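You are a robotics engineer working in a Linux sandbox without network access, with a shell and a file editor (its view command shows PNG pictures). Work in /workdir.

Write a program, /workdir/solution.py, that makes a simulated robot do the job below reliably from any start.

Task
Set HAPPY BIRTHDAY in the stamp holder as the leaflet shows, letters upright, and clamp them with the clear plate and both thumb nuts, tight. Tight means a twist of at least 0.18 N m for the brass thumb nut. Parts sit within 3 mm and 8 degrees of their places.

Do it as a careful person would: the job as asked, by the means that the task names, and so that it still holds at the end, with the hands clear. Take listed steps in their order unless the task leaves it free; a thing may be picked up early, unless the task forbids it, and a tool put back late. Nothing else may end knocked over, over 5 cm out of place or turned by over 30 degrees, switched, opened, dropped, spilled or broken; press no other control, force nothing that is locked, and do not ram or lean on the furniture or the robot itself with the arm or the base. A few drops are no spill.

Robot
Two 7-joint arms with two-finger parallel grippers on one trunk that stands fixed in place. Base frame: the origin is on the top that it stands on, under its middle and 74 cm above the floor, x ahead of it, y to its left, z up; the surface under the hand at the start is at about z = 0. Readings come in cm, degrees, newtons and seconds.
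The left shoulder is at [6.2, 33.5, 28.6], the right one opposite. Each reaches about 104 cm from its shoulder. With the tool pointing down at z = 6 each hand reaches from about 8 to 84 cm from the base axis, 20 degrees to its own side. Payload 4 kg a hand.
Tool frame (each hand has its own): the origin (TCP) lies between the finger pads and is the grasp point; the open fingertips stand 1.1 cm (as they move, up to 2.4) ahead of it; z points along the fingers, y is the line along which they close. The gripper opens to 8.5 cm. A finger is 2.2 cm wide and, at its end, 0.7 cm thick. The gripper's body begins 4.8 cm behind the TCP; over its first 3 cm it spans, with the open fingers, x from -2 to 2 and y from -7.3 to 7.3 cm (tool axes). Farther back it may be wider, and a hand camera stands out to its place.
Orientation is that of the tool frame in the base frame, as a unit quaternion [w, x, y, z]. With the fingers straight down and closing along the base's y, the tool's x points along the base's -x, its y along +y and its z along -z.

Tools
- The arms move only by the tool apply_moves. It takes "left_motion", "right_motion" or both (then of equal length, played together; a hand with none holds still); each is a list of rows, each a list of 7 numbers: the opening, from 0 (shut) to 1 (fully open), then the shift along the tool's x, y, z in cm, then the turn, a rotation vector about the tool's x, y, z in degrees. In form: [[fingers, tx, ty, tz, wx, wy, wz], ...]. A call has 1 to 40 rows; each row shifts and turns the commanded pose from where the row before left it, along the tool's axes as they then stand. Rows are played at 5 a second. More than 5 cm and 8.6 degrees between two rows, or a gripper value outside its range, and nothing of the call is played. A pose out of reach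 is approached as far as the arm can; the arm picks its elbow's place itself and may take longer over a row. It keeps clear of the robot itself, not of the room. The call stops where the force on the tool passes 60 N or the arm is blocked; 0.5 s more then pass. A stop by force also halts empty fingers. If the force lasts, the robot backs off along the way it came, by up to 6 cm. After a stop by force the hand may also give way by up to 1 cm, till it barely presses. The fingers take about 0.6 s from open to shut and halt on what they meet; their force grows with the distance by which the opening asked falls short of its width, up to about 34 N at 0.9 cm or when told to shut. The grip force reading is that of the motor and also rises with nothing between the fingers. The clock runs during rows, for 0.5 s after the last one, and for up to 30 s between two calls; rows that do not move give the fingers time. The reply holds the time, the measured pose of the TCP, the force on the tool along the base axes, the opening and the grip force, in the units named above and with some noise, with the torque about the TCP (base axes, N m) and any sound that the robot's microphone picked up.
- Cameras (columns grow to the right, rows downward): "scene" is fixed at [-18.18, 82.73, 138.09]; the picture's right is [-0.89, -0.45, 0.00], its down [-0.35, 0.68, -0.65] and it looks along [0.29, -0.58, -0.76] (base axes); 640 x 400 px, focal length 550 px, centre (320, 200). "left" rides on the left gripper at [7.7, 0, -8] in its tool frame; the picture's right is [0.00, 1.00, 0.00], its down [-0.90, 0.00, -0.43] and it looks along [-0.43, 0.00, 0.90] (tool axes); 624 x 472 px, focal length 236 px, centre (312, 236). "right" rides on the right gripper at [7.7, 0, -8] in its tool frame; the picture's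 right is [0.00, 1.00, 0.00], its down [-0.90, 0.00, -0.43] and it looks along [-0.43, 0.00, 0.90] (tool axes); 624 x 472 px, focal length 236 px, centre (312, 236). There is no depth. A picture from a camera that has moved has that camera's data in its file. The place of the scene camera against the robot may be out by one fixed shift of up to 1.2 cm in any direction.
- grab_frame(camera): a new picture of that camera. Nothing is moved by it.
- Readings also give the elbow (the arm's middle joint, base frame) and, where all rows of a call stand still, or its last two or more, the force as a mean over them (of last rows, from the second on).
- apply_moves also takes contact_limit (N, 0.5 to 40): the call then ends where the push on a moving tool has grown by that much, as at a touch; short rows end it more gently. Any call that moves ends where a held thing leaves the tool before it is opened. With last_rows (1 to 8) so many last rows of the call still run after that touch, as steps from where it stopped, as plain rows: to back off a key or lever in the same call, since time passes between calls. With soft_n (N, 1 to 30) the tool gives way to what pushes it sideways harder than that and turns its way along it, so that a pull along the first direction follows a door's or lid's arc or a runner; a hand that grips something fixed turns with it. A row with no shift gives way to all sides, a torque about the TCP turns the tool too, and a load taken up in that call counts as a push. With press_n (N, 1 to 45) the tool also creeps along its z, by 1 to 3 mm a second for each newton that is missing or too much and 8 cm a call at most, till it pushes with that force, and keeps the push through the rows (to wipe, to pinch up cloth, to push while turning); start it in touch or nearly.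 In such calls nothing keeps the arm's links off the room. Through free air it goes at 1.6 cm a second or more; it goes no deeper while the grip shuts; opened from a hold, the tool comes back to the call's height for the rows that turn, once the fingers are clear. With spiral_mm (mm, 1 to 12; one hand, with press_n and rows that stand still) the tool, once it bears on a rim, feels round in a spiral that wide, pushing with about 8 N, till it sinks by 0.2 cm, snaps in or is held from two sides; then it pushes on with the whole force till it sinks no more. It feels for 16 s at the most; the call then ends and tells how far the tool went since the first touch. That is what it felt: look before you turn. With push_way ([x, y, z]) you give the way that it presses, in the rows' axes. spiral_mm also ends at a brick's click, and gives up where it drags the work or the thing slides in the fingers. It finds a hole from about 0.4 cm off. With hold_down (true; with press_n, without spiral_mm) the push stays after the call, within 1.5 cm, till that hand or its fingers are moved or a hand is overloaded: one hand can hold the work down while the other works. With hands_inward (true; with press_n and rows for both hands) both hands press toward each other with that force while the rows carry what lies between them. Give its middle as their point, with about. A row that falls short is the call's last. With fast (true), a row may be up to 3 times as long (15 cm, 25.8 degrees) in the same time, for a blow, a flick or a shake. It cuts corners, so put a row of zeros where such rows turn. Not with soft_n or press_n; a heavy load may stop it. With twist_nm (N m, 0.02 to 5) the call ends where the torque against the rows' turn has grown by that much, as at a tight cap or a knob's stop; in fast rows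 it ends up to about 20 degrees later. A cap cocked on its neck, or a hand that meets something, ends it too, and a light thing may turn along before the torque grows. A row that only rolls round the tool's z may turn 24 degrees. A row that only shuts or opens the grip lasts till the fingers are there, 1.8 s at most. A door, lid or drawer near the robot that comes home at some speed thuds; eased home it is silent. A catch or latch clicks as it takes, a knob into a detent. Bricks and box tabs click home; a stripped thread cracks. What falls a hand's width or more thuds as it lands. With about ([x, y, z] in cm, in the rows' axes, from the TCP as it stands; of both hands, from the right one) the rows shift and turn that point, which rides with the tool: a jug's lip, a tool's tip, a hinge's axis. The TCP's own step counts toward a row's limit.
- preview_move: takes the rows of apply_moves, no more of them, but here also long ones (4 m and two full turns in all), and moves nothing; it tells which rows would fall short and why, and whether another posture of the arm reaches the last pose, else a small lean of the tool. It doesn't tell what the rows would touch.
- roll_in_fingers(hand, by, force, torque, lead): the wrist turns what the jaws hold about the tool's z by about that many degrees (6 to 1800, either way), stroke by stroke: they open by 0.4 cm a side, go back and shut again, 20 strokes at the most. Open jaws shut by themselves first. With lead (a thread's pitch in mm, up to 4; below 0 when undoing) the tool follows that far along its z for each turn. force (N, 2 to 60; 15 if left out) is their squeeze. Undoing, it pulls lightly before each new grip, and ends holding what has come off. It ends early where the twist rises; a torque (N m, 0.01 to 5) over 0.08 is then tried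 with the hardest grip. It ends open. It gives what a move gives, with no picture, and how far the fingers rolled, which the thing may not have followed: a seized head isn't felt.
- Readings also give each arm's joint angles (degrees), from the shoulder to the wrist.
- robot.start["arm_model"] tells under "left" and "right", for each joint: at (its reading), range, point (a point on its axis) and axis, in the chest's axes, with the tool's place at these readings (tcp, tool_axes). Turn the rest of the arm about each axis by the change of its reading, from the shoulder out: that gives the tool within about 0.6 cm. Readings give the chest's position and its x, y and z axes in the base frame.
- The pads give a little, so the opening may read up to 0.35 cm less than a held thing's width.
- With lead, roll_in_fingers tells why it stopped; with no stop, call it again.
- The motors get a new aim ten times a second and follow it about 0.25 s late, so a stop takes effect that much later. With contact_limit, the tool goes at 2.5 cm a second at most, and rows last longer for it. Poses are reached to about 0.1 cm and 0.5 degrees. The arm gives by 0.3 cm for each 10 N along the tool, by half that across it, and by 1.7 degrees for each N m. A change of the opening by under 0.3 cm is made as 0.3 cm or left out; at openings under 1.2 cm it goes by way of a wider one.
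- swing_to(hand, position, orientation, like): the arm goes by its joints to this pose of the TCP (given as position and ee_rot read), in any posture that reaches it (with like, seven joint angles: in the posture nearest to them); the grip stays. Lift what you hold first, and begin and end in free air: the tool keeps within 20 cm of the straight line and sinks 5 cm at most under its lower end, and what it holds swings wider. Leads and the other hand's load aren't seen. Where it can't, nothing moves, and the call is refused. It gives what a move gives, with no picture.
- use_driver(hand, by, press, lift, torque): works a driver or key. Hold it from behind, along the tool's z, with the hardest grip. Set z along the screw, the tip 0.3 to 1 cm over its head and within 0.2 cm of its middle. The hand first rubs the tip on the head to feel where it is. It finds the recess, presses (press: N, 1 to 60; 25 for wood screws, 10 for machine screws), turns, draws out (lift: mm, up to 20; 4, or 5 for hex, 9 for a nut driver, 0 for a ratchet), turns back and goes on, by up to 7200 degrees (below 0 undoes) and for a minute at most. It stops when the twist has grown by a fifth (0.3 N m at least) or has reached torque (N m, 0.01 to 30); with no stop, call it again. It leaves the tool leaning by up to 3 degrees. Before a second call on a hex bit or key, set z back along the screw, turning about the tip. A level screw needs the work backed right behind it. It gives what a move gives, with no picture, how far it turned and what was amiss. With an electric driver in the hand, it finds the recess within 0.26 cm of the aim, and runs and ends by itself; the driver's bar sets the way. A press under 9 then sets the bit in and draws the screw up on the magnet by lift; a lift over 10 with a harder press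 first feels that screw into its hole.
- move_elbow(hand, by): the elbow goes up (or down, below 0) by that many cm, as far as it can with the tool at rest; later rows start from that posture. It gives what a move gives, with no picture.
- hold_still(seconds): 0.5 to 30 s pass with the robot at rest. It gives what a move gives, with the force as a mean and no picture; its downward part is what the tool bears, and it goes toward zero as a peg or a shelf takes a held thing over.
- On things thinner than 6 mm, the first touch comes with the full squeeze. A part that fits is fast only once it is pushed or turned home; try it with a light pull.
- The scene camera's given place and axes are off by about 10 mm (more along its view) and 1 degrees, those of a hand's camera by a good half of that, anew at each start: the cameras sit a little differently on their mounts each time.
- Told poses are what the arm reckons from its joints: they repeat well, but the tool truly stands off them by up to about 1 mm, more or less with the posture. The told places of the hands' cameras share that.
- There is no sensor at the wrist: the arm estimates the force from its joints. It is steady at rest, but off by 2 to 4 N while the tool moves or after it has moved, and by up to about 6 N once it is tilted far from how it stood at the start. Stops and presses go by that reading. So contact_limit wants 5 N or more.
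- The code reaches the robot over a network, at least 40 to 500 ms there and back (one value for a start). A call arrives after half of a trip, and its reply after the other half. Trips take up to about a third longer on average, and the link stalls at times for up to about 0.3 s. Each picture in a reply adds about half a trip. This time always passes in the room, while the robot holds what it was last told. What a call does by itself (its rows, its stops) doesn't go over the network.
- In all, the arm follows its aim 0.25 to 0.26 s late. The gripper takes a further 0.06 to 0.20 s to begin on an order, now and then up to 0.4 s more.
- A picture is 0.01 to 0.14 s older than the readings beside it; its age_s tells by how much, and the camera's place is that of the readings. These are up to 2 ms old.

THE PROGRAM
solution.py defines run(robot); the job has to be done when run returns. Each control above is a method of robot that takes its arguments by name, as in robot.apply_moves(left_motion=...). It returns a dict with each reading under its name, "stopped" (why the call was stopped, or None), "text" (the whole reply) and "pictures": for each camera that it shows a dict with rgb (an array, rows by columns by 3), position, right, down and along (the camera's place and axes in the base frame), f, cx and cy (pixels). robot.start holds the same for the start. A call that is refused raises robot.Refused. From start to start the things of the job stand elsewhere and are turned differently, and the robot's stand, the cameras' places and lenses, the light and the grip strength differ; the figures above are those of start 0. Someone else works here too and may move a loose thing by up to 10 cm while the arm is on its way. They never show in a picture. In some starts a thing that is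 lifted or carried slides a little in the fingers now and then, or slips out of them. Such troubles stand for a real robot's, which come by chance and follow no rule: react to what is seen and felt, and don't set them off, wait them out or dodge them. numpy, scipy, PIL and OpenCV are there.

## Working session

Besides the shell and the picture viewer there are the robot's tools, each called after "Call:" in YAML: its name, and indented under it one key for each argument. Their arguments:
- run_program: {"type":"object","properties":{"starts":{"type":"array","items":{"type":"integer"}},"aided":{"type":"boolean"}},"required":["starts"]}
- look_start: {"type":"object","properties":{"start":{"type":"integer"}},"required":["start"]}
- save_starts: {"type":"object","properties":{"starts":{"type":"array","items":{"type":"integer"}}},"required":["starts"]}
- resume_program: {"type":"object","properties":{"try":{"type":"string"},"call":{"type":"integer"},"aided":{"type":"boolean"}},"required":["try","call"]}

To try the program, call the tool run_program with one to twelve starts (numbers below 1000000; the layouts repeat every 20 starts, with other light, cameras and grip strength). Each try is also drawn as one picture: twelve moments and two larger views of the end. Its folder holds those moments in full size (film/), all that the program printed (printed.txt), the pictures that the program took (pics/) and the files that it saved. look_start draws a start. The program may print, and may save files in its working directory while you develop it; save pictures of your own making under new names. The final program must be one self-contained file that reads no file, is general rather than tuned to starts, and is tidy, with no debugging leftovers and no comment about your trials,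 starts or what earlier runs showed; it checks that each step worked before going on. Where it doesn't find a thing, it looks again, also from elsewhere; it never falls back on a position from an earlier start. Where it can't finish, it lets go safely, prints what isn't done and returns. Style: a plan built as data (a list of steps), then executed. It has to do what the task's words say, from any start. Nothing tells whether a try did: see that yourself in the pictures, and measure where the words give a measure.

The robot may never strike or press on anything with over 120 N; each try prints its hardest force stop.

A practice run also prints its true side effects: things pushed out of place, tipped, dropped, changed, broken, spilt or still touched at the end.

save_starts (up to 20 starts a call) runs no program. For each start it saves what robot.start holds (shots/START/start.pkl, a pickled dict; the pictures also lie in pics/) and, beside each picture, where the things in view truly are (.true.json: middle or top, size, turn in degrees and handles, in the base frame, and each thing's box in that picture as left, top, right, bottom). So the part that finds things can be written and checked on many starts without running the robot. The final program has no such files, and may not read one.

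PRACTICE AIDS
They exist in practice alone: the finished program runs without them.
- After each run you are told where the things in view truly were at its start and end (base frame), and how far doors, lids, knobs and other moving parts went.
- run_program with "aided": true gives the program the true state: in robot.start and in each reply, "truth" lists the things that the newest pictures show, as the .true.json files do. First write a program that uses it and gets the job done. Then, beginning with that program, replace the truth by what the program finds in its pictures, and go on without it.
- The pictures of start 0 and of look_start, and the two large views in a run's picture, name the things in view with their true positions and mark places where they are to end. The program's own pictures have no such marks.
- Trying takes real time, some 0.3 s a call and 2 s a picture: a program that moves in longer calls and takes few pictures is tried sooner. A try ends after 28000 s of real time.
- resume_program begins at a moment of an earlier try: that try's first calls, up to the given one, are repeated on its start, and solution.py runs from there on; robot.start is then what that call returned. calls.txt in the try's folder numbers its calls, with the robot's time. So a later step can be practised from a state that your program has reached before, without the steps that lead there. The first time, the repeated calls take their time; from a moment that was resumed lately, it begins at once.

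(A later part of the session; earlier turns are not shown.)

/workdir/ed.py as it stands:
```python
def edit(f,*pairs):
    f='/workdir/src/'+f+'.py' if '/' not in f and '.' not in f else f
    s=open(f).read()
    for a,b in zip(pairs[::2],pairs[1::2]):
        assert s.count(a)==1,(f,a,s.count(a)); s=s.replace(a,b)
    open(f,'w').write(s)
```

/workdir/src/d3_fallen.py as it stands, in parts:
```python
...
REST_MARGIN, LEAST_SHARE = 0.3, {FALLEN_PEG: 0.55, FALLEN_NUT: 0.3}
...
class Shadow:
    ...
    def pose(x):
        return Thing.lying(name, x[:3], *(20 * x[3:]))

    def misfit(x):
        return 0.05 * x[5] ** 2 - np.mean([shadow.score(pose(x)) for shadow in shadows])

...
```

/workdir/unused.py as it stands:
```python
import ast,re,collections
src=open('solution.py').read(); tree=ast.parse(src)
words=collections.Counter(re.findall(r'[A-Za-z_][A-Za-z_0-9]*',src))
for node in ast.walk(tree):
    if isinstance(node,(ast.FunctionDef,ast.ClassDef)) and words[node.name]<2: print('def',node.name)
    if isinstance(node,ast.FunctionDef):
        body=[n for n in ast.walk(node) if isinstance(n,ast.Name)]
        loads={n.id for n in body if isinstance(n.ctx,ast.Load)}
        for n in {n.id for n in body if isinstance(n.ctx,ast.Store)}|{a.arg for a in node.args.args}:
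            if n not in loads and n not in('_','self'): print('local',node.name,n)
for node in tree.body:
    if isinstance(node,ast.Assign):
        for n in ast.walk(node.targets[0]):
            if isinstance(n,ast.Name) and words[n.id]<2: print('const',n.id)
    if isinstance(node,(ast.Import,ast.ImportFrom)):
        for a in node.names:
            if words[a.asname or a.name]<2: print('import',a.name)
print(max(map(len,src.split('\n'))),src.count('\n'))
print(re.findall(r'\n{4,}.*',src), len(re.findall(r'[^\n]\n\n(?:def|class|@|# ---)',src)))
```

```bash
cd /workdir && export OMP_NUM_THREADS=1 && python3 - <<'E'
from ed import edit
edit('d3_fallen',
"""    global DBG; DBG = (misfit(resting), misfit(leaning), pose(resting), pose(leaning))
""","",
"REST_MARGIN, LEAST_SHARE = 0.3, {FALLEN_PEG: 0.55, FALLEN_NUT: 0.3}",
"REST_MARGIN = 0.5                                                 # square cm by which a leaning pose must fit better\nLEAST_SHARE = {FALLEN_PEG: 0.55, FALLEN_NUT: 0.3}")
E
time python3 t_fn.py 026 025 023 > /tmp/fn.txt; grep -E "BAD|PHANTOM|MISS" /tmp/fn.txt | cut -c1-200; wc -l /tmp/fn.txt
```

```text
026_start6042 i94 1.7s: thumb e0.17 t180/180; PHANTOM fallen peg [-0.4 -1.2  4. ] t90; PHANTOM fallen peg [-0.5  2.8  4. ] t89
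026_start6042 i116 3.3s: thumb e0.14 t180/180; PHANTOM fallen peg [-0.9 -3.4  4. ] t89; PHANTOM fallen peg [0.1 2.6 4.8] t101; MISS thumb [8.2 7.6 2.8] t157
026_start6042 i163 1.6s: thumb e0.14 t180/180; PHANTOM fallen peg [-1.3 -3.6  4. ] t89; MISS thumb [8.2 7.6 2.8] t157
026_start6042 i188 1.7s: BAD thumb e0.57 t180/157; thumb e0.11 t90/90; PHANTOM fallen peg [-1.2 -3.5  4. ] t89
026_start6042 i211 1.7s: BAD thumb e0.55 t180/157; PHANTOM fallen peg [-1.2 -3.5  4. ] t89
026_start6042 i230 2.8s: thumb e0.10 t158/157; thumb e0.11 t47/47; PHANTOM fallen peg [-0.7 -3.3  4. ] t90; PHANTOM fallen peg [-0.6  2.3  4. ] t90
026_start6042 i239 2.4s: thumb e0.10 t47/47; PHANTOM fallen peg [-0.7 -3.3  4. ] t89; PHANTOM fallen peg [-0.6  1.9  4. ] t89; MISS thumb [8.2 7.6 2.8] t157
026_start6042 i261 2.1s: thumb e0.16 t47/47; thumb e0.08 t90/90; PHANTOM fallen peg [0.  2.4 4.7] t86
026_start6042 i305 2.3s: thumb e0.13 t47/47; PHANTOM fallen peg [-0.2 -3.   4.5] t90; PHANTOM fallen peg [0.1 2.3 4.8] t86
026_start6042 i323 2.5s: thumb e0.19 t180/180; BAD thumb e0.47 t153/47; PHANTOM fallen peg [-0.7 -2.5  4. ] t89; PHANTOM fallen peg [-0.6  2.3  4. ] t90
026_start6042 i332 2.7s: thumb e0.16 t180/180; thumb e0.09 t47/47; PHANTOM fallen peg [-1.  -3.5  4. ] t90; PHANTOM fallen peg [0.1 1.6 4.8] t94
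026_start6042 i382 2.6s: thumb e0.18 t180/180; PHANTOM fallen peg [ 0.3 -2.6  4.9] t82
026_start6042 i401 1.2s: thumb e0.09 t47/53; PHANTOM fallen peg [-1.  -3.4  4. ] t89
026_start6042 i410 2.3s: PHANTOM fallen peg [-0.8 -3.2  4. ] t90; thumb e0.08 t47/53; PHANTOM fallen peg [0.2 1.5 4.7] t89
026_start6042 i426 2.0s: thumb e0.18 t47/52; PHANTOM fallen peg [ 0.2 -2.5  4.8] t84; PHANTOM fallen peg [0.2 1.6 4.8] t88
026_start6042 i435 1.6s: thumb e0.21 t47/52; PHANTOM fallen peg [-0.8 -3.3  4. ] t90; PHANTOM fallen peg [-0.3  1.4  4. ] t89
026_start6042 i457 1.9s: PHANTOM fallen peg [ 0.1 -2.9  4.8] t90; PHANTOM fallen peg [0.1 2.5 4.7] t85
026_start6044 s114 1.0s: PHANTOM fallen peg [-0.2 -1.8  4. ] t89
026_start6044 s130 1.0s: PHANTOM fallen peg [-0.1 -1.7  4. ] t89; PHANTOM fallen peg [-0.1  2.3  4. ] t90; MISS thumb [-16.9   6.5   1.3] t90
026_start6044 s181 2.0s: PHANTOM fallen peg [-0.1 -2.9  4. ] t89; PHANTOM fallen peg [-0.1  1.6  4. ] t90; thumb e0.06 t1/0
026_start6044 s208 2.5s: PHANTOM fallen peg [-0.1  3.   4. ] t89; thumb e0.18 t90/90
026_start6047 i94 3.7s: PHANTOM fallen peg [-1.  -3.1  4. ] t90; PHANTOM fallen peg [-0.   3.   4.6] t91; MISS thumb [23.4  4.1  0.9] t180
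026_start6048 i94 1.2s: PHANTOM fallen peg [-0.8 -3.1  4. ] t90; thumb e0.11 t90/90
026_start6048 i113 1.9s: PHANTOM fallen peg [1.  0.9 5.3] t119; PHANTOM fallen peg [-0.6 -2.5  4. ] t89
026_start6048 i131 2.9s: thumb e0.09 t90/90; PHANTOM fallen peg [-0.4 -0.4  4. ] t89; PHANTOM fallen peg [-0.4  3.2  4. ] t90
026_start6048 i157 1.3s: PHANTOM fallen peg [-0.7 -3.1  4. ] t89; thumb e0.09 t90/90
026_start6048 i179 1.4s: PHANTOM fallen peg [ 0.2 -2.8  4.6] t93; thumb e0.14 t90/90
026_start6048 s189 1.6s: thumb e0.10 t90/90; PHANTOM fallen peg [-0.3 -1.7  4. ] t90; PHANTOM fallen peg [-0.3  2.3  4. ] t90
026_start6048 s205 1.6s: thumb e0.13 t90/90; PHANTOM fallen peg [-0.2 -0.2  4. ] t90; PHANTOM fallen peg [-0.2  3.   4. ] t89
026_start6048 i220 1.5s: PHANTOM fallen peg [ 0.2 -2.8  4.6] t92; thumb e0.14 t90/90
026_start6048 i264 1.4s: PHANTOM fallen peg [ 0.1 -2.8  4.5] t93; thumb e0.14 t90/90
026_start6048 i303 1.5s: PHANTOM fallen peg [ 0.1 -2.8  4.5] t92; thumb e0.14 t90/90
026_start6048 s312 3.1s: thumb e0.15 t90/90; PHANTOM fallen peg [-0.2  2.8  4. ] t90
026_start6048 i327 1.4s: PHANTOM fallen peg [-0.3 -3.   4. ] t89; thumb e0.12 t90/90
026_start6049 i106 2.3s: PHANTOM fallen peg [-0.5 -2.7  4. ] t89; PHANTOM fallen peg [-0.5  2.1  4. ] t89
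026_start6049 i126 1.9s: thumb e0.12 t90/90; PHANTOM fallen peg [-0.5 -1.3  4. ] t90; PHANTOM fallen peg [-0.5  2.9  4. ] t90
026_start6049 i151 2.5s: thumb e0.12 t90/90; PHANTOM fallen peg [-0.6  1.7  4. ] t90; PHANTOM fallen peg [-0.6 -2.6  4. ] t90
026_start6049 i172 1.4s: PHANTOM fallen peg [-0.7  3.   4. ] t89
026_start6049 i190 1.4s: PHANTOM fallen peg [-0.7  2.9  4. ] t89
026_start6050 i106 2.3s: thumb e0.07 t180/180; PHANTOM fallen peg [-0.1  2.5  4.7] t82; PHANTOM fallen peg [ 0.2 -2.6  4.9] t94
026_start6050 i124 2.5s: thumb e0.04 t180/180; PHANTOM fallen peg [-0.8 -2.9  4. ] t89; PHANTOM fallen peg [0.  2.5 4.8] t91
026_start6050 s144 2.2s: thumb e0.18 t180/180; PHANTOM fallen peg [-0.4 -1.2  4. ] t90; PHANTOM fallen peg [-0.4  2.7  4. ] t89
026_start6052 s84 3.2s: PHANTOM fallen peg [-6.9 -2.   2.2] t90; PHANTOM fallen peg [-7.4  1.8  2.2] t89; PHANTOM fallen peg [-8.8  2.9  2.2] t90
026_start6052 s100 3.1s: PHANTOM fallen peg [-5.  -2.2  4.3] t87; PHANTOM fallen peg [-7.3  1.4  2.2] t90
026_start6052 s148 4.4s: PHANTOM fallen peg [-7.4  2.2  2.2] t90; PHANTOM fallen peg [-6.8 -1.3  2.3] t90; PHANTOM fallen peg [-5.9 -3.5  4.1] t33
026_start6052 s164 2.8s: PHANTOM fallen peg [-6.3 -2.9  3.2] t114; PHANTOM fallen peg [-7.1  1.1  2.2] t90
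026_start6054 s132 4.7s: BAD thumb e0.73 t116/90; PHANTOM fallen peg [-0.3 -2.   4. ] t89; PHANTOM fallen peg [-0.3  2.   4. ] t90; thumb e0.08 t180/180
026_start6054 i173 5.4s: thumb e0.15 t90/90; PHANTOM fallen peg [-0.9 -3.2  4. ] t89; MISS thumb [-2.8 16.4  2.8] t90
026_start6054 s192 1.1s: PHANTOM fallen peg [-0.3 -1.2  4. ] t89; PHANTOM fallen peg [-0.3  2.7  4. ] t90
026_start6054 s208 3.2s: thumb e0.26 t90/90; BAD thumb e0.56 t90/90
026_start6054 i241 2.6s: thumb e0.16 t90/90; BAD thumb e0.49 t90/90; PHANTOM fallen peg [0.4 2.9 4.8] t113
026_start6054 i259 6.5s: thumb e0.14 t90/90; PHANTOM fallen peg [-1.  -3.2  4. ] t90; MISS thumb [-2.8 16.4  2.8] t90
026_start6054 i282 6.0s: PHANTOM fallen peg [-1.  -3.3  4. ] t90; MISS thumb [-2.8 16.4  2.8] t90
026_start6054 s302 4.6s: BAD thumb e0.69 t47/90; PHANTOM fallen peg [-0.3 -1.8  4. ] t90; PHANTOM fallen peg [-0.3  2.1  4. ] t89; thumb e0.11 t90/90
025_start6020 i200 2.0s: y e0.21 t90/90; BAD h e0.70 t90/90; i e0.19 t70/65
025_start6020 i233 3.3s: h e0.13 t90/90; BAD i e0.82 t71/65
025_start6022 i130 2.4s: MISS y [1.3 9.7 4. ] t90
025_start6022 s419 3.5s: PHANTOM fallen peg [6.1 2.7 5.7] t98
025_start6022 s435 3.4s: PHANTOM fallen peg [ 5.8 -3.   5.6] t90; PHANTOM fallen peg [5.4 2.5 2.3] t90
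025_start6022 s451 3.5s: PHANTOM fallen peg [ 4.7 -4.   4.1] t55
025_start6022 s467 2.4s: PHANTOM fallen peg [5.1 3.5 4. ] t75
025_start6022 s484 3.7s: PHANTOM fallen peg [6.1 0.3 3. ] t113; PHANTOM fallen peg [5.8 3.  5.8] t126; PHANTOM fallen peg [ 5.7 -3.4  4.4] t66
025_start6022 s500 4.1s: PHANTOM fallen peg [5.9 1.8 4.1] t126; PHANTOM fallen peg [ 5.8 -1.5  2.2] t90; PHANTOM fallen peg [5.1 3.6 3.6] t52
025_start6023 i332 1.2s: MISS t [-0.   1.3  5.2] t33
025_start6025 i91 1.7s: MISS a [7.7 2.9 3.6] t18
025_start6025 i175 0.8s: MISS a [7.7 2.9 3.5] t19
025_start6025 i255 1.8s: h e0.18 t90/90; MISS a [7.7 3.  3.5] t26
025_start6025 i264 0.7s: h e0.15 t90/90; MISS a [7.7 3.  3.5] t26
025_start6025 i285 1.4s: h e0.07 t90/90; MISS a [7.8 2.9 3.5] t28
025_start6025 i309 0.9s: MISS a [7.7 2.4 3.1] t56
025_start6026 i79 1.7s: MISS h [ 5.5 -2.2  3.6] t24
025_start6026 i112 1.2s: MISS h [ 5.5 -2.2  3.6] t24
023_start6004 s238 1.5s: BAD a e1.48 t83/52
023_start6004 s270 1.2s: BAD a e0.72 t84/52; t e0.13 t90/90
023_start6008 s823 3.3s: BAD thumb e0.50 t148/47; thumb e0.09 t180/180
282 /tmp/fn.txt
real	6m57.049s
user	13m28.368s
sys	0m3.568s
```

```bash
cd /workdir && cat src/f_plan.py
```

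```text
# ---------------------------------------------------------------- choosing grasps and routes

TRAVEL_HEIGHT, MOST_STRAIN, MOST_TILT, LEAST_ROOM = 14.0, 0.85, 61.0, 0.08


@dataclass(frozen=True, eq=False)
class Way:
    """How a thing is to be carried: the hand, its hold, and its poses at both ends."""
    thing: Thing
    hand: str
    held: Frame
    width: float
    gap: float
    pick: Aim
    cost: float
    goal: Frame = None
    place: Aim = None


@dataclass(frozen=True, eq=False)
class Hold:
    """A way to pinch a thing, in the thing's own frame."""
    line: np.ndarray               # along which the fingers close
    depth: float                   # of the point between the pads, below the thing's top
    width: float
    plays: tuple                   # how much wider the fingers may open
    leans: tuple = (0,)
    shifts: tuple = (0,)           # of the pads, sideways
    cost: float = 0.0


def holds(thing):
    x, y, z = np.eye(3)
    flats, slants = [turn("z", a)[0] for a in range(0, 180, 30)], (0, -15, 15, -30, 30, 35, -40, -47, -60)
    if thing.name == PLATE:
        return [Hold(x, 1.4 - HANDLE_SIZE[2], HANDLE_SIZE[0], (1.6,))]
    if thing.name == NUT:
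        return [Hold(line, 0.5, NUT_FLATS, (1.3, 0.7), (0, -10, 10, -20, 20)) for line in flats]
    if thing.name == FALLEN_NUT:
        lines = [line for line in flats if abs(thing.frame.R[2] @ line) < 0.3]
        return [*(Hold(line, NUT_HEAD / 2, NUT_FLATS, (1.3, 0.7), slants) for line in lines),
                Hold(z, NUT_HEIGHT / 2, NUT_HEIGHT, (1.1, 0.6), slants[:3], cost=0.5)]
    if thing.name == FALLEN_PEG:
        length, shifts = PEG_SIZE[2], (0, 0.4, -0.4, 0.75, -0.75)
        return [*(Hold(line, depth, PEG_SIZE[0], (1.1, 0.6), slants) for line in (x, y) for depth in (1.5, 0.8, 2.3)),
                Hold(z, length / 2, length, (1.3, 0.7), slants[:8], shifts, 0.3),
                *(Hold(turn("x", askew) @ z, length / 2, length + 0.1, (1.2,), slants[:3], shifts, 0.8)
                  for askew in (17, -17, 34, -34))]
    return [Hold(line, 0.9, PEG_SIZE[0], (1.1, 0.6), (0, -10, 10, -20, 20, -32), (0, 0.25, -0.25, 0.5, -0.5))
            for line in (x, y)]


def room(aim, gap, boxes):
    """The least distance between the hand and the boxes, up to 1 cm."""
    points, wanted = hand_points(round(gap, 1))
    points, least = aim.frame.out(points), 1.0
    for box in boxes:
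        if box.distance(aim.p) < 14 or box.top > 12 or abs(aim.lean) > 25:
            low = points[:, 2] < box.top + 1.5
            least = min(least, np.min(box.distance(points[low]) - wanted[low], initial=1.0))
    return least


def tightness(way, aim, boxes):
    """What the want of room costs at one end of a way, with the fingers open and with them shut."""
    cost = 0.0
    for gap, wanted in ((way.gap, 0.42), (way.width, 0.55)):
        least = room(aim, gap, boxes)
        if least < LEAST_ROOM:
            return np.inf
        cost += 1.5 * max(wanted - least, 0)
    return cost


class Planner:
    def __init__(self, arms, bench):
        self.arms, self.bench, self.shunned = arms, bench, []

    def effort(self, hand, aim):
        """What a pose costs the arm; infinite where it is out of bounds."""
        strain, beyond = self.arms.strain(hand, aim), -SIDE[hand] * self.bench.holder.into(aim.p)[1]
        if strain > MOST_STRAIN or beyond > 18:
            return np.inf
        failures = sum(hand == other and not aim.differs(failed, 1.8, 8) for other, failed in self.shunned)
        return strain + 0.004 * abs(aim.lean) + 0.01 * max(beyond, 0) + 0.7 * failures

    def picks(self, thing):
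        """All the ways in which a hand can reach to pinch a thing, whatever stands around it."""
        ways, lifts = [], (0, 0.35) if thing.name == FALLEN_PEG else (0,)
        for hold in holds(thing):
            line, point, tip = thing.frame.R @ hold.line, thing.frame.out(-hold.depth * UP), fingertip(hold.width)
            if abs(line[2]) > 0.75:
                continue
            down, floor = unit(line * line[2] - UP), self.bench.floor(point, slots=False)
            for sign, lean, shift, lift in itertools.product((1, -1), hold.leans, hold.shifts, lifts):
                R = np.column_stack([np.cross(sign * line, down), sign * line, down]) @ turn("y", -lean)
                tool = Frame(point, R).nudged(np.r_[shift, 0, 0.85 - tip, 0, 0, 0])
                lowest = tool.out([(s * 1.1, 0, tip) for s in (1, -1)])[:, 2].min()
                tool = tool.shifted((max(0.0, floor + 0.25 - lowest) + lift) * UP)
                for hand in HANDS:
                    aim, held = self.arms.aim_for(hand, tool), tool.inverse() @ thing.frame
                    cost = self.effort(hand, aim) + hold.cost + 0.1 * abs(shift) + 0.6 * lift
                    ways += [Way(thing, hand, held, hold.width, hold.width + play, aim, cost + 0.3 * (play < 1))
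                             for play in hold.plays if cost < np.inf]
        return ways

    def open_picks(self, thing):
        """Those of the picks for which there is room."""
        boxes = self.bench.obstacles(thing)
        return [way for way in self.picks(thing) if room(way.pick, way.gap, boxes) >= LEAST_ROOM]

    def best(self, picks, goals, known=None):
        """The cheapest way from one of the picks to one of the goal frames that leaves the hand room, or None."""
        options, known = [], {} if known is None else known
        for way, goal in itertools.product(picks, goals):
            if goal.R[2] @ way.held.R[2] < -np.cos(np.radians(MOST_TILT)):
                place = self.arms.aim_for(way.hand, goal @ way.held.inverse())
                cost = way.cost + self.effort(way.hand, place) + abs(place.yaw - way.pick.yaw) / 2000
                if cost < np.inf and abs(place.roll) < 15:
                    options.append((cost, way, goal, place))
        chosen, boxes = None, self.bench.obstacles(picks[0].thing) if picks else []
        for cost, way, goal, place in sorted(options, key=lambda option: option[0]):
            if chosen and cost >= chosen.cost:
                break
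            if way not in known:
                known[way] = tightness(way, way.pick, boxes)
            cost += known[way]
            if cost < (chosen.cost if chosen else np.inf):
                cost += tightness(way, place, boxes)
            if cost < (chosen.cost if chosen else np.inf):
                chosen = replace(way, cost=cost, goal=goal, place=place)
        return chosen

    def aside(self, picks, poses, most=np.inf):
        """A way to one of the free spots; poses(spot) gives groups of frames that the thing may take there."""
        thing, known = picks[0].thing, {}

        def merit(entry):
            spot, clear = entry
            ease = min(self.effort(hand, self.arms.aim_for(hand, Aim(spot + 5 * UP, -90 * SIDE[hand]).frame))
                       for hand in HANDS)
            return ease - 0.2 * min(clear, 5) + 0.01 * np.linalg.norm(spot - thing.frame.p)

        for spot, _ in sorted(self.bench.free_spots(thing), key=merit)[:14]:
            for goals in poses(spot):
                way = self.best(picks, goals, known)
                if way and way.cost < most:
                    return way
        return None

    def stood(self, thing, spot, yaws):
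        """Frames in which a thing stands on a spot. Slanting fingers leave a nut a little over the board."""
        top = spot + (thing.size[2] + 0.6 * (thing.name == FALLEN_NUT)) * UP
        return [level(top, self.bench.holder.yaw + yaw) for yaw in yaws]

    def upright(self, picks, yaws=range(0, 360, 30), most=np.inf):
        """A way to stand a thing on a free spot, or None."""
        return self.aside(picks, lambda spot: [self.stood(picks[0].thing, spot, yaws)], most) if picks else None

    def laid_down(self, picks):
        """A way to lay a fallen thing where it can be taken at a slant and stood up, or None."""
        def poses(spot):
            thing = picks[0].thing
            for heading in self.bench.holder.yaw + np.array([90, -90, 135, -135, 45, -45, 180, 0]):
                frames = [Thing.lying(thing.name, spot, heading, 0, roll).set_on(spot[2]).frame
                          for roll in range(0, 360, 90 if thing.name == FALLEN_PEG else 30)]
                before, thing.frame = thing.frame, frames[0]
                after = self.best(self.picks(thing), self.stood(thing, spot, range(0, 360, 45)))
                thing.frame = before
                if after is not None and after.cost < 2.1:
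                    yield frames
                    yield [frame.shifted(0.7 * UP) for frame in frames]

        return self.aside(picks, poses) if picks else None

    def moved_clear(self, picks):
        """A way to take a fallen thing to a free spot just as it lies, or None."""
        def poses(spot):
            thing = picks[0].thing
            yield [Thing(thing.name, level(spot, yaw) @ thing.frame.shifted(-thing.middle)).set_on(spot[2]).frame
                   for yaw in range(0, 360, 45)]

        return self.aside(picks, poses) if picks else None

    def route(self, hand, start, goal, without=None):
        """A path that rises, crosses over all that stands on the board, and comes down to the goal."""
        if not start.at_height(0).differs(goal.at_height(0), 0.5, 3):
            return [goal]
        tall = [box for box in self.bench.obstacles(without) if box.top > 12]
        up, over = (aim.at_height(max(aim.p[2], TRAVEL_HEIGHT)) for aim in (start, goal))
        detour = [Aim(self.bench.holder.out([12, np.clip(self.bench.holder.into(aim.p)[1], -38, 38), 0]), aim.yaw)
                  .at_height(max(aim.p[2], TRAVEL_HEIGHT + 3)) for aim in (up, over)]
        allowed = max(MOST_STRAIN, self.arms.strain(hand, start), self.arms.strain(hand, up)) + 0.1
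        direct = all(self.arms.strain(hand, aim) < allowed and room(aim, 4.0, tall) > 0.5
                     for aim in steps_along([up, over], 4.0, 15.0))
        return [up] * (2 if up.p[2] > start.p[2] + 0.5 else 0) + ([] if direct else detour) + [over, over, goal]
```

```bash
cd /workdir && sed -n 1,300p src/g_job.py
```

```text
# ---------------------------------------------------------------- the job

STROKE = 200.0                                     # how far the wrist turns a nut with one grip


class Job:
    """The steps of the job. Each raises Trouble when it did not work out, and may then be tried again."""

    def __init__(self, robot):
        self.arms = Arms(robot)
        self.bench = self.planner = None
        self.holder = {}           # the holder as each arm reckons it
        self.load = None           # the way of the thing that is in a hand
        self.parked = set()
        self.turns = {STUD_Y: 0.0, -STUD_Y: 0.0}          # how far the nut on each stud has been turned

    # ---- moving about

    def travel(self, hand, goal, gap=None, without=None):
        self.park(OTHER[hand])
        self.parked.discard(hand)
        path = self.planner.route(hand, self.arms.aim[hand], goal, without)
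        self.arms.go(hand, *path, goal, gap=gap, **({} if self.load else BRISK))

    def park(self, hand):
        if hand not in self.parked:
            rest = Aim(self.bench.holder.out([17, SIDE[hand] * 38, 13]), -SIDE[hand] * 70)
            self.arms.go(hand, *self.planner.route(hand, self.arms.aim[hand], rest), **BRISK)
            if self.arms.elbow(hand, self.arms.joints(hand))[1] > 15:
                self.arms.raise_elbow(hand)
            self.parked.add(hand)

    def carried(self, view):
        return Thing(self.load.thing.name, view.tool @ self.load.held).boxes if self.load else []

    def look(self, hand):
        view = self.arms.look(hand)
        return view, self.bench.notice(view)

    def look_from(self, hand, aim):
        """A picture from a pose, or None if the arm can't go there."""
        if self.planner.effort(hand, aim) == np.inf or room(aim, FULL_GAP, self.bench.obstacles()) < 0.5:
            return None
        self.park(OTHER[hand])
        if not self.arms.can_follow(hand, self.planner.route(hand, self.arms.aim[hand], aim)):
            return None
        self.travel(hand, aim, gap=FULL_GAP)
        view = self.look(hand)[0]
        if not any(thing.name == PLATE for thing in self.bench.things):
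            self.bench.notice_plate(view)
        return view

    # ---- finding things

    def find_holder(self):
        arms = self.arms
        arms.raise_elbow("right")
        arms.go("right", Aim(np.array([40.0, -32.0, 21.0]), 70.0), **BRISK)
        for place, yaw in (((35, 2, 26), -150), ((35, 12, 28), -90), ((30, -4, 30), -130)):
            aim = Aim(np.array(place, float), yaw)
            arms.go("left", aim, aim, **BRISK)
            holder, score = spot_holder(arms.look("left"), (28, 0, HOLDER_TOP), (14, 20), np.arange(-40, 41, 4.0))
            if score > 0.4:
                self.bench = Bench(holder)
                self.planner = Planner(arms, self.bench)
                arms.elbow_bound = holder.p[1] - ELBOW_WIDTH
                return
        raise Trouble("the holder is not in sight")

    def calibrate(self, hand):
        """Look at the holder from all round, to learn how the camera truly sits on the hand."""
        arms, holder, side = self.arms, self.bench.holder, SIDE[hand]
        outward, views = azimuth(holder.p - arms.shoulder[hand]), []
        self.park(OTHER[hand])
        for twist, lean, height, back in ((-80, 0, 12, 3), (-40, 0, 9.5, 0), (-30, 18, 14, -2), (30, -22, 11, 3),
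                                          (90, 0, 11, 3)):
            aims = [Aim(holder.p + height * UP - back * turn("z", outward + side * twist)[:, 0],
                        outward + side * twist, tilt) for tilt in (lean, -lean, 0)]
            aim = next((aim for aim in aims if arms.strain(hand, aim) < 0.6), None)
            if aim is not None and arms.can_follow(hand, [aim]):
                self.travel(hand, aim, gap=FULL_GAP)
                views.append(arms.look(hand))
        arms.mount[hand], self.holder[hand] = calibrate(views, holder)
        self.bench.holder = self.holder[hand]

    def survey(self, hand, x=12.0, ys=(4, 13, 22, 31, 40), twist=-90.0):
        """Look over one half of the board."""
        views = []
        for y in ys:
            p = self.bench.holder.out([x, SIDE[hand] * y, 13.0])
            outward = azimuth(p - self.arms.shoulder[hand])
            view = self.look_from(hand, Aim(p, outward + np.clip(SIDE[hand] * twist - outward, -95, 95)))
            if view is not None:
                views.append(view)
        if self.bench.leaflet_reach[SIDE[hand]] == WORK_WIDTH:
            self.bench.notice_leaflet(views, SIDE[hand])
        self.bench.notice_fallen(views)

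    def find(self, name):
        """The loose things of a name. If none is known, look again from elsewhere, and stand up what has fallen."""
        kind = FALLEN_PEG if name in TEXT else FALLEN_NUT if name == NUT else None
        rounds = [(12, (2, 12, 22, 32, 41), -90), (18, (44, 33, 22, 11, 0), 90), (2, (0, 11, 22, 33, 44), 0)]
        searches = [(hand, *stops) for stops in rounds for hand in sorted(HANDS, key=lambda h: h in self.parked)]
        for _ in range(len(searches) + 8):
            if self.bench.named(name):
                return self.bench.named(name)
            if self.bench.named(kind):
                self.stand_up(self.bench.named(kind)[-1])
            elif searches:
                self.survey(*searches.pop(0))
        raise Trouble(f"no {name} is in sight")

    def inspect(self, place):
        """Look at a place from near and from several sides, for what has fallen over there."""
        hand = min(HANDS, key=lambda hand: np.linalg.norm(place - self.arms.shoulder[hand]))
        outward, views = azimuth(place - self.arms.shoulder[hand]), []
        yaws = outward + SIDE[hand] * np.array([-80, 0, 80])
        shifts = ((0, 0), (-4, 0), (0, 5), (0, -5), (-4, 5), (-4, -5), (-8, 0), (-12, 0), (0, 9), (0, -9))
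        for yaw in yaws if abs(yaws[0] - self.arms.aim[hand].yaw) < 80 else yaws[::-1]:
            ahead, left = turn("z", yaw)[:, :2].T
            for forth, aside in shifts:
                view = self.look_from(hand, Aim(place + forth * ahead + aside * left, yaw).at_height(12.0))
                if view is not None:
                    views.append(view)
                    break
        self.bench.forget(self.bench.near(place, 4.0, *FALLEN))
        self.bench.notice_fallen(views)

    # ---- carrying

    def hover(self, aim):
        return aim.raised(3.4 + 0.07 * max(aim.lean, 0))

    def holding(self):
        return self.load is not None and abs(self.arms.gap(self.load.hand) - self.load.width) < 0.3

    def take(self, way):
        """Go to a thing, make sure that it is still there, grip it and lift it."""
        arms, hand, thing, planner = self.arms, way.hand, way.thing, self.planner
        self.park(OTHER[hand])
        there = planner.route(hand, arms.aim[hand], self.hover(way.pick), thing)
        onward = planner.route(hand, way.pick, way.place, thing)
        planner.shunned += [(hand, way.pick), (hand, way.place)]
        if not arms.can_follow(hand, [*there, way.pick, *onward]):
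            raise Trouble("the arm can't follow the planned path")
        self.travel(hand, self.hover(way.pick), gap=way.gap, without=thing)
        del planner.shunned[-1]
        if not self.still_there(thing, *self.look(hand)):
            self.bench.forget([thing])
            raise Trouble(f"the {thing.name} is no longer where it was seen")
        aim = Aim.of(thing.frame @ way.held.inverse(), way.pick.yaw)
        if aim.differs(way.pick, 0.7, 8) or room(aim, way.gap, self.bench.obstacles(thing)) < 0:
            raise Trouble(f"the {thing.name} or its neighbours have been moved")
        if not arms.move(hand, aim.at_height(arms.aim[hand].p[2]), aim, stride=1.0, contact_limit=9):
            raise Trouble(f"the fingers met something on the way down to the {thing.name}")
        offset = arms.tool(hand).into(aim.p) * (1, 0, 1)
        self.bench.forget([thing])
        if abs(arms.grip(hand, 0.0) - way.width) > 0.3:
            arms.grip(hand, way.gap)
            arms.go(hand, self.hover(aim), stride=1.5)
            self.look(hand)
            raise Trouble(f"the fingers did not close on the {thing.name}")
        self.load = replace(way, held=way.held.shifted(offset))
        arms.go(hand, aim.raised(2.0), stride=1.0, contact_limit=20)
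        del planner.shunned[-1]

    def still_there(self, thing, view, shown):
        if thing.name in FALLEN:
            share, area = Shadow(view, self.bench, thing.name, thing.middle, thing).agreement(thing)
            return share > 0.4 or area < 1.0
        if thing.name == PLATE and self.bench.on_holder(thing):
            return shows_handle(view, thing.frame)
        if thing.name == PLATE:
            thing.frame, share = fit_plate(view, thing.frame, (0.3, 0.3, 0.1, 0.2, 0.001, 2), (6, 4, 2, 1.5),
                                           self.bench.standing(thing))
            return share > 0.6
        return thing in shown

    def bring(self, goal, height):
        """Carry the load to some height over its goal, and see there how it sits in the fingers."""
        way = self.load
        self.travel(way.hand, self.aim_at(goal).raised(height))
        view = self.arms.look(way.hand)
        if not self.holding():
            raise Trouble(f"the {way.thing.name} has slipped out of the fingers")
        self.load = replace(way, held=refit_held(view, way))
        self.bench.notice(view, self.carried(view))
        return view

    def aim_at(self, goal):
        return Aim.of(goal @ self.load.held.inverse(), self.load.place.yaw)

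    def lower(self, aim, slowly):
        """Go down to a pose, slowly over the last stretch, until the load bears. Gives the height that is left."""
        hand = self.load.hand
        heights = np.linspace(slowly, -0.35, round((slowly + 0.35) / 0.25) + 1)
        self.arms.move(hand, aim.at_height(self.arms.aim[hand].p[2]), *map(aim.raised, heights),
                       stride=0.8, contact_limit=7)
        if not self.holding():
            raise Trouble(f"the {self.load.thing.name} has slipped out of the fingers")
        return self.arms.tool(hand).p[2] - aim.p[2]

    def seat(self, goal, depth):
        """Lower the load into or onto its place, feeling for the way if it catches. Tells whether it is home."""
        hand, aim, slack = self.load.hand, self.aim_at(goal), min(depth / 2, 0.6)
        if room(aim, self.load.width, self.bench.obstacles()) < -0.1:
            return False
        for yaw in (0.0, 0.6):
            if self.lower(replace(aim, yaw=aim.yaw + yaw), depth + 0.25) > slack:
                self.arms.feel(hand, 0.3)
            if self.arms.tool(hand).p[2] - aim.p[2] < slack:
                return True
            self.arms.go(hand, self.arms.aim[hand].at_height(aim.p[2] + depth + 1.2), stride=1.0)
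        return False

    def release(self):
        """Open the fingers and draw them up."""
        way, self.load = self.load, None
        self.arms.grip(way.hand, way.gap)
        aim = self.arms.aim[way.hand]
        self.arms.go(way.hand, aim.raised(1.0), aim.raised(2.0), self.hover(aim), self.hover(aim), stride=2.0)

    def put_down(self):
        """Put the load down at its goal on the open board, and look how it stands."""
        way = self.load
        self.bring(way.goal, 3.0)
        aim = self.aim_at(way.goal)
        if room(aim, way.gap, self.bench.obstacles()) < -0.3 or self.lower(aim, 0.75) > 1.0:
            raise Trouble(f"there is no room to put the {way.thing.name} down")
        self.release()
        thing = Thing(way.thing.name, way.goal)
        if way.goal.tilt > 45 or thing.name == PLATE:
            self.bench.loose.append(thing)
        elif thing.size != PEG_SIZE or not self.bench.near(thing.middle, 1.5, *(t.name for t in self.look(way.hand)[1])):
            self.inspect(thing.middle)

    def way_aside(self, thing):
        """A way to a free spot that turns a peg so that it can be taken by its front and back."""
        return self.planner.upright(self.planner.picks(thing), (0, 25, -25, 50, -50))

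    def make_room(self, thing):
        """When no grasp will do: move the nearest of the job's pegs and nuts away, and report the trouble."""
        def distance(other):
            return np.linalg.norm(other.frame.p - thing.middle)

        near = [other for other in self.bench.loose
                if other is not thing and other.name in {*TEXT, NUT} and distance(other) < 9]
        way = next(filter(None, map(self.way_aside, sorted(near, key=distance))), None)
        if way is not None:
            self.take(way)
            self.put_down()
        raise Trouble(f"there was no room to grasp the {thing.name}")

    def set_aside(self, thing):
        self.take(self.way_aside(thing) or self.make_room(thing))
        self.put_down()

    def stand_up(self, thing):
        """One move toward standing a fallen thing up. If that is too far to turn it, or if it is hemmed in,
        it is first laid down in the open. Of two that touch, the one that is easier to get at goes first."""
        self.inspect(thing.middle)
        planner, things = self.planner, self.bench.near(thing.middle, 4.0, thing.name)
        picks = [planner.open_picks(other) for other in sorted(things, key=lambda other: -other.middle[2])]
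        plans = (functools.partial(planner.upright, most=2.6), planner.laid_down, planner.moved_clear)
        if things:
            ways = (plan(choice) for plan in plans for choice in picks)
            self.take(next(filter(None, ways), None) or self.make_room(things[0]))
            self.put_down()

    def clear_holder(self):
        """Take away what has fallen onto the holder."""
        for thing in [thing for thing in self.bench.loose if thing.name != PLATE and self.bench.on_holder(thing)]:
            (self.stand_up if thing.name in FALLEN else self.set_aside)(thing)

    def recover(self):
        """After trouble: get the hands clear, and put down what is still held or look where it has fallen."""
        arms, way = self.arms, self.load
        for hand in HANDS:
            if arms.aim[hand].p[2] < TRAVEL_HEIGHT - 5:
                arms.go(hand, arms.aim[hand].at_height(TRAVEL_HEIGHT - 3), stride=1.5)
        if self.holding():
            back = replace(way, goal=way.pick.frame @ way.held, place=way.pick)
            picks = [replace(way, pick=arms.aim[way.hand].at_height(TRAVEL_HEIGHT), cost=0.0)]
            way.thing.frame = picks[0].pick.frame @ way.held
            if way.thing.name == PLATE:
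                self.load = back
            else:
                plan = self.planner.laid_down if way.goal.tilt > 45 else self.planner.upright
                self.load = plan(picks) or back
            self.put_down()
        elif way is not None:
            self.load = None
            self.trace_lost(way)

    def trace_lost(self, way):
        """Look for what has slipped out of the fingers. A plate or nut that was right over its place
        is expected there, which the next step checks."""
        place = self.arms.aim[way.hand].at_height(self.bench.board + 1).p
```

```bash
cd /workdir && sed -n 300,570p src/g_job.py
```

```text
        place = self.arms.aim[way.hand].at_height(self.bench.board + 1).p
        there = Thing(way.thing.name, way.goal)
        if there.size == PEG_SIZE or not self.bench.on_holder(there) or np.linalg.norm((place - way.goal.p)[:2]) > 1.0:
            self.inspect(place)
        elif there.name == PLATE:
            self.bench.loose.append(there)
        else:
            self.expect_nut(np.sign(self.bench.holder.into(place)[1]) * STUD_Y, way.goal)

    def let_go(self):
        """As a last resort, lower what is held until it bears, and open the fingers."""
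        if self.load is not None:
            hand = self.load.hand
            self.arms.move(hand, self.arms.aim[hand].at_height(fingertip(0.0)), stride=0.5, contact_limit=7)
            self.release()

    # ---- the letters

    def in_holder(self, hand, x, y, z, yaw=0.0):
        return self.holder[hand] @ level([x, y, z], yaw)

    def follow_holder(self, view):
        """Measure the holder anew, since it has a little play and the arm's errors vary with its posture."""
        others = [box for thing in self.bench.things for box in thing.boxes] + self.carried(view)
        holder = refit_holder(view, self.holder[view.hand], others)
        if holder is not None:
            self.bench.holder = self.holder[view.hand] = holder

    def seated(self, hand, slot, yaw=0.0):
        return self.in_holder(hand, slot.x, slot.y, PEG_SIZE[2] - SLOT_DEPTH, yaw)

    def best_way(self, things, goals):
        ways = [self.planner.best(self.planner.picks(thing), goals) for thing in things]
        return min(filter(None, ways), key=lambda way: way.cost, default=None)

    def way_to_slot(self, slot):
        """A way for a peg into its slot. A peg that stands awkwardly is first moved to where it doesn't."""
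        goals = [self.seated("left", slot, yaw) for yaw in ((0, 180) if slot.letter == "I" else (0,))]
        for most in (1.8, 3.0, np.inf):
            pegs = self.find(slot.letter)
            way = self.best_way(pegs, goals)
            if way is not None and way.cost < most:
                return way
            self.set_aside(pegs[0])
        raise Trouble(f"no grasp brings the {slot.letter} into its slot")

    def set_letter(self, slot):
        if slot not in self.bench.placed:
            self.clear_holder()
            way = self.way_to_slot(slot)
            self.take(way)
            yaw = 180.0 * (abs(wrap(way.goal.yaw - self.bench.holder.yaw)) > 90)
            self.follow_holder(self.bring(self.seated(way.hand, slot, yaw), 4.6))
            goal = self.seated(way.hand, slot, yaw)
            if not self.seat(goal, SLOT_DEPTH - RUBBER_SIZE[2]):
                raise Trouble(f"the {slot.letter} does not go into its slot")
            self.bench.placed[slot] = Thing(slot.letter, goal)
            self.release()
            if not self.letter_faults(way.hand, [slot]):
                return
        self.mend_letter(slot)

    def letter_faults(self, hand, slots):
        """What a new picture shows to be wrong in each of some slots: "missing", "wrong" or "proud"."""
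        view, faults = self.arms.look(hand), {}
        self.follow_holder(view)
        for slot in slots:
            home = self.seated(hand, slot)
            readings = [read_label(view, home.shifted(height * UP)) for height in (0, 0.5, 1.0)]
            letter, frame, misfit = min(readings, key=lambda reading: reading[2])
            turned = abs(wrap(frame.yaw - home.yaw))
            if misfit > 0.45:
                faults[slot] = "missing"
            elif letter != slot.letter or (min(turned, 180 - turned) if letter in "HI" else turned) > 8:
                faults[slot] = "wrong"
            elif np.linalg.norm(view.hit(view.project(frame.p), home.p[2]) - home.p) > 0.19:
                faults[slot] = "proud"
        return faults

    def mend_letter(self, slot):
        """Look into a slot from near. A peg that stands proud is pressed home, a wrong one is taken out."""
        arms, hand = self.arms, HANDS[int(slot.y < 0)]
        home = self.seated(hand, slot)
        over = Aim(home.p + 5.0 * UP, self.bench.holder.yaw - 90 * SIDE[hand])
        self.travel(hand, over, gap=FULL_GAP / 2)
        faults = self.letter_faults(hand, [slot])
        if faults.get(slot) == "proud":
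            arms.grip(hand, 0.0)
            arms.move(hand, over.at_height(home.p[2] + fingertip(0.0) - 0.4), stride=0.25, contact_limit=12)
            arms.go(hand, over, stride=2.0)
            arms.grip(hand, FULL_GAP / 2)
            faults = self.letter_faults(hand, [slot])
        if faults:
            del self.bench.placed[slot]
            self.inspect(home.p - PEG_SIZE[2] / 2 * UP)
            raise Trouble(f"the peg in the slot for {slot.letter} was {faults[slot]}")

    def check_letters(self):
        """Read the whole text once more, and mend what has been disturbed."""
        for slot in SLOTS:
            if slot not in self.bench.placed:
                self.set_letter(slot)
        self.clear_holder()
        for hand in sorted(HANDS, key=lambda hand: hand in self.parked):
            over = Aim(self.bench.holder.out([0, 1.5 * SIDE[hand], 8.0]), self.bench.holder.yaw - 90 * SIDE[hand])
            self.travel(hand, over, gap=FULL_GAP)
            for slot in self.letter_faults(hand, [slot for slot in SLOTS if HANDS[int(slot.y < 0)] == hand]):
                self.mend_letter(slot)

    # ---- the plate and the nuts

    def plate_home(self, hand, yaw=0.0):
        return self.in_holder(hand, 0, 0, PLATE_HEIGHT, yaw)

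    def lay_plate(self):
        if PLATE in self.bench.placed:
            return
        plates = self.find(PLATE)
        way = self.best_way(plates, [self.plate_home("left", yaw) for yaw in (0, 180)]) or self.make_room(plates[0])
        self.take(way)
        yaw = 180.0 * (abs(wrap(way.goal.yaw - self.bench.holder.yaw)) > 90)
        self.bring(way.thing.frame, 3.0)
        self.follow_holder(self.bring(self.plate_home(way.hand, yaw), 3.2))
        goal = self.plate_home(way.hand, yaw)
        if not self.seat(goal, STUD_HEIGHT - PEG_SIZE[2] + SLOT_DEPTH):
            raise Trouble("the plate does not go over the studs")
        self.arms.feel(way.hand, 0.2)              # off centre, the plate can hang on the studs just over the pegs
        self.bench.placed[PLATE] = Thing(PLATE, goal)
        self.release()
        if not shows_handle(self.arms.look(way.hand), goal):
            del self.bench.placed[PLATE]
            raise Trouble("the plate does not lie on the pegs")

    def on_stud(self, hand, stud, bottom, yaw=0.0):
        return self.in_holder(hand, 0, stud, bottom + NUT_HEIGHT, yaw)

    def start_nut(self, stud):
        """Put a nut over a stud, down to where the thread takes."""
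        bottom, nuts = STUD_HEIGHT - NUT_SLIP, self.find(NUT)
        goals = [self.on_stud("left", stud, bottom, yaw) for yaw in range(0, 360, 30)]
        way = self.best_way(nuts, goals) or self.make_room(nuts[0])
        self.take(way)
        yaw = way.goal.yaw - self.bench.holder.yaw
        self.follow_holder(self.bring(self.on_stud(way.hand, stud, bottom, yaw), 2.5))
        goal = self.on_stud(way.hand, stud, bottom, yaw)
        if not self.seat(goal, NUT_SLIP):
            raise Trouble("the nut does not go over the stud")
        self.expect_nut(stud, goal)
        self.release()

    def expect_nut(self, stud, frame):
        self.bench.placed[stud], self.turns[stud] = Thing(NUT, frame), 0.0

    def see_nut(self, hand, stud):
        """Check in a picture that the nut on a stud is as far down as its count of turns says."""
        view = self.arms.look(hand)
        self.follow_holder(view)
        fits = [fit_nut(view, self.on_stud(hand, stud, bottom), (0.05, 0.05, 0.5), bore=False)
                for bottom in np.arange(STUD_HEIGHT - 1.8, STUD_HEIGHT + 0.1, 0.3)]
        frame, share = max(fits, key=lambda fit: fit[1])
        turns = (self.on_stud(hand, stud, STUD_HEIGHT - NUT_SLIP).p[2] - frame.p[2]) / THREAD_LEAD
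        if share < 0.5 and self.turns[stud] < 1:
            del self.bench.placed[stud]
            raise Trouble("there is no nut on the stud")
        if share > 0.5 and turns < self.turns[stud] - 2.5:
            self.turns[stud] = max(turns, 0.0)
            raise Trouble("the nut has not followed the fingers")

    def reach_nut(self, stud):
        """Bring a hand's open fingers round the nut on a stud. Gives the hand and the yaw at which strokes begin."""
        arms, place = self.arms, self.bench.placed[stud].frame.p
        hand = min(HANDS, key=lambda hand: abs(np.linalg.norm(place - arms.shoulder[hand]) - 45))
        over = Aim(place, azimuth(place - arms.shoulder[hand]) + STROKE / 2).at_height(TRAVEL_HEIGHT - 1)
        self.travel(hand, over, gap=NUT_GAP)
        self.see_nut(hand, stud)
        nut = self.on_stud(hand, stud, STUD_HEIGHT - NUT_SLIP - THREAD_LEAD * self.turns[stud])
        aim = replace(over, p=nut.p + (fingertip(NUT_FLATS) - 1.25) * UP)
        arms.go(hand, aim.at_height(over.p[2]), aim, stride=0.8, contact_limit=9)
        return hand, aim.yaw

    def leave_nut(self, hand, stud):
        self.arms.go(hand, self.arms.aim[hand].at_height(TRAVEL_HEIGHT - 1), stride=1.5)
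        self.see_nut(hand, stud)

    def run_nut_down(self, stud):
        """Turn a nut lightly until it touches the plate."""
        if stud not in self.bench.placed:
            self.start_nut(stud)
        (hand, yaw), arms, stopped = self.reach_nut(stud), self.arms, False
        while not stopped and self.turns[stud] < NUT_TURNS - 0.05:
            arms.go(hand, Aim(arms.aim[hand].p, yaw), **BRISK)
            angle, stopped = arms.screw(hand, min(STROKE, 360 * (NUT_TURNS - self.turns[stud])))
            self.turns[stud] += max(angle, 5.0) / 360
        self.leave_nut(hand, stud)
        if self.turns[stud] < NUT_TURNS - 1.0:
            raise Trouble("the nut sticks high over the plate")

    def tighten_nut(self, stud):
        """Turn a nut with the hardest grip until it stands, and check the twist that it bears."""
        if self.turns[stud] < NUT_TURNS - 1.0:
            self.run_nut_down(stud)
        (hand, yaw), arms = self.reach_nut(stud), self.arms
        for _ in range(4):
            arms.go(hand, Aim(arms.aim[hand].p, yaw), **BRISK)
            twist = arms.wring(hand, STROKE)
            if twist >= TIGHT:
                return self.leave_nut(hand, stud)
        raise Trouble("the nut does not get tight")

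    def withdraw(self):
        for hand in HANDS:
            self.park(hand)


# ---------------------------------------------------------------- the plan

@dataclass(frozen=True)
class Step:
    title: str
    action: object
    arguments: tuple = ()
    tries: int = 12


PLAN = [
    Step("find the holder", Job.find_holder, tries=2),
    *[step for hand in HANDS for step in (
        Step(f"set the {hand} camera right", Job.calibrate, (hand,), tries=3),
        Step(f"look over the {hand} half of the board", Job.survey, (hand,), tries=3))],
    *[Step(f"set letter {k + 1}, {slot.letter}", Job.set_letter, (slot,)) for k, slot in enumerate(SLOTS)],
    Step("check the text", Job.check_letters),
    Step("lay the plate over the studs", Job.lay_plate),
    # The studs stand beyond the pegs, so tightening one nut alone would lever the plate off the other stud.
    *[Step(f"run the {side} nut down onto the plate", Job.run_nut_down, (SIDE[side] * STUD_Y,)) for side in SIDE],
    *[Step(f"{verb} the {side} nut", Job.tighten_nut, (SIDE[side] * STUD_Y,), tries=4)
      for verb in ("tighten", "re-tighten") for side in SIDE],
    Step("take the hands clear", Job.withdraw, tries=2)]


def attempt(robot, title, action, *arguments):
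    try:
        action(*arguments)
    except (Trouble, robot.Refused) as trouble:
        print(f"{title}: {trouble}")
        return False
    return True


def carry_out(robot, job, step):
    """Try a step until it works out, getting clear after each failure. Tells whether it did."""
    for _ in range(step.tries):
        if attempt(robot, step.title, step.action, job, *step.arguments):
            return True
        if not any(attempt(robot, "getting clear", job.recover) for _ in range(3)):
            attempt(robot, "letting go", job.let_go)
    return False


def run(robot):
    job = Job(robot)
    for number, step in enumerate(PLAN):
        if not carry_out(robot, job, step):
            if job.bench is not None:
                attempt(robot, "taking the hands clear", job.withdraw)
            print("Not done:", "; ".join(later.title for later in PLAN[number:]))
            return
    print("HAPPY BIRTHDAY is set and clamped.")
```

```bash
cd /workdir && export OMP_NUM_THREADS=1 && time python3 t_fn.py 021 019 > /tmp/fn.txt; cut -c1-200 /tmp/fn.txt; cat build.sh; ./build.sh; python3 unused.py
```

```text
021_start4008 s23 1.5s: PHANTOM fallen peg [-11.6  27.7  -0.9] t115
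021_start4014 s54 3.4s: 
019_start3000 s23 1.4s: i e0.12 t69/65
019_start3000 i146 2.5s: BAD i e0.63 t90/65
019_start3000 i167 0.7s: i e0.10 t90/90
019_start3001 s51 3.5s: a e0.12 t54/54; p e0.30 t90/90
019_start3001 i104 1.6s: a e0.15 t59/54
019_start3001 i126 1.3s: a e0.05 t90/90
019_start3001 i153 0.8s: p e0.20 t90/90
019_start3001 i173 2.2s: p e0.17 t90/90
019_start3006 s23 2.0s: y e0.11 t90/90
019_start3006 i235 0.8s: y e0.13 t90/90
019_start3006 i255 2.0s: y e0.10 t90/90
019_start3011 s23 1.8s: p e0.16 t90/90
019_start3011 i108 0.7s: p e0.20 t90/90
#!/bin/bash
cd /workdir; cat src/*.py $@ > solution.py; python3 -c "import solution"
def __matmul__
def __add__
121 2154
[] 8
real	1m0.028s
user	1m55.654s
sys	0m1.363s
```

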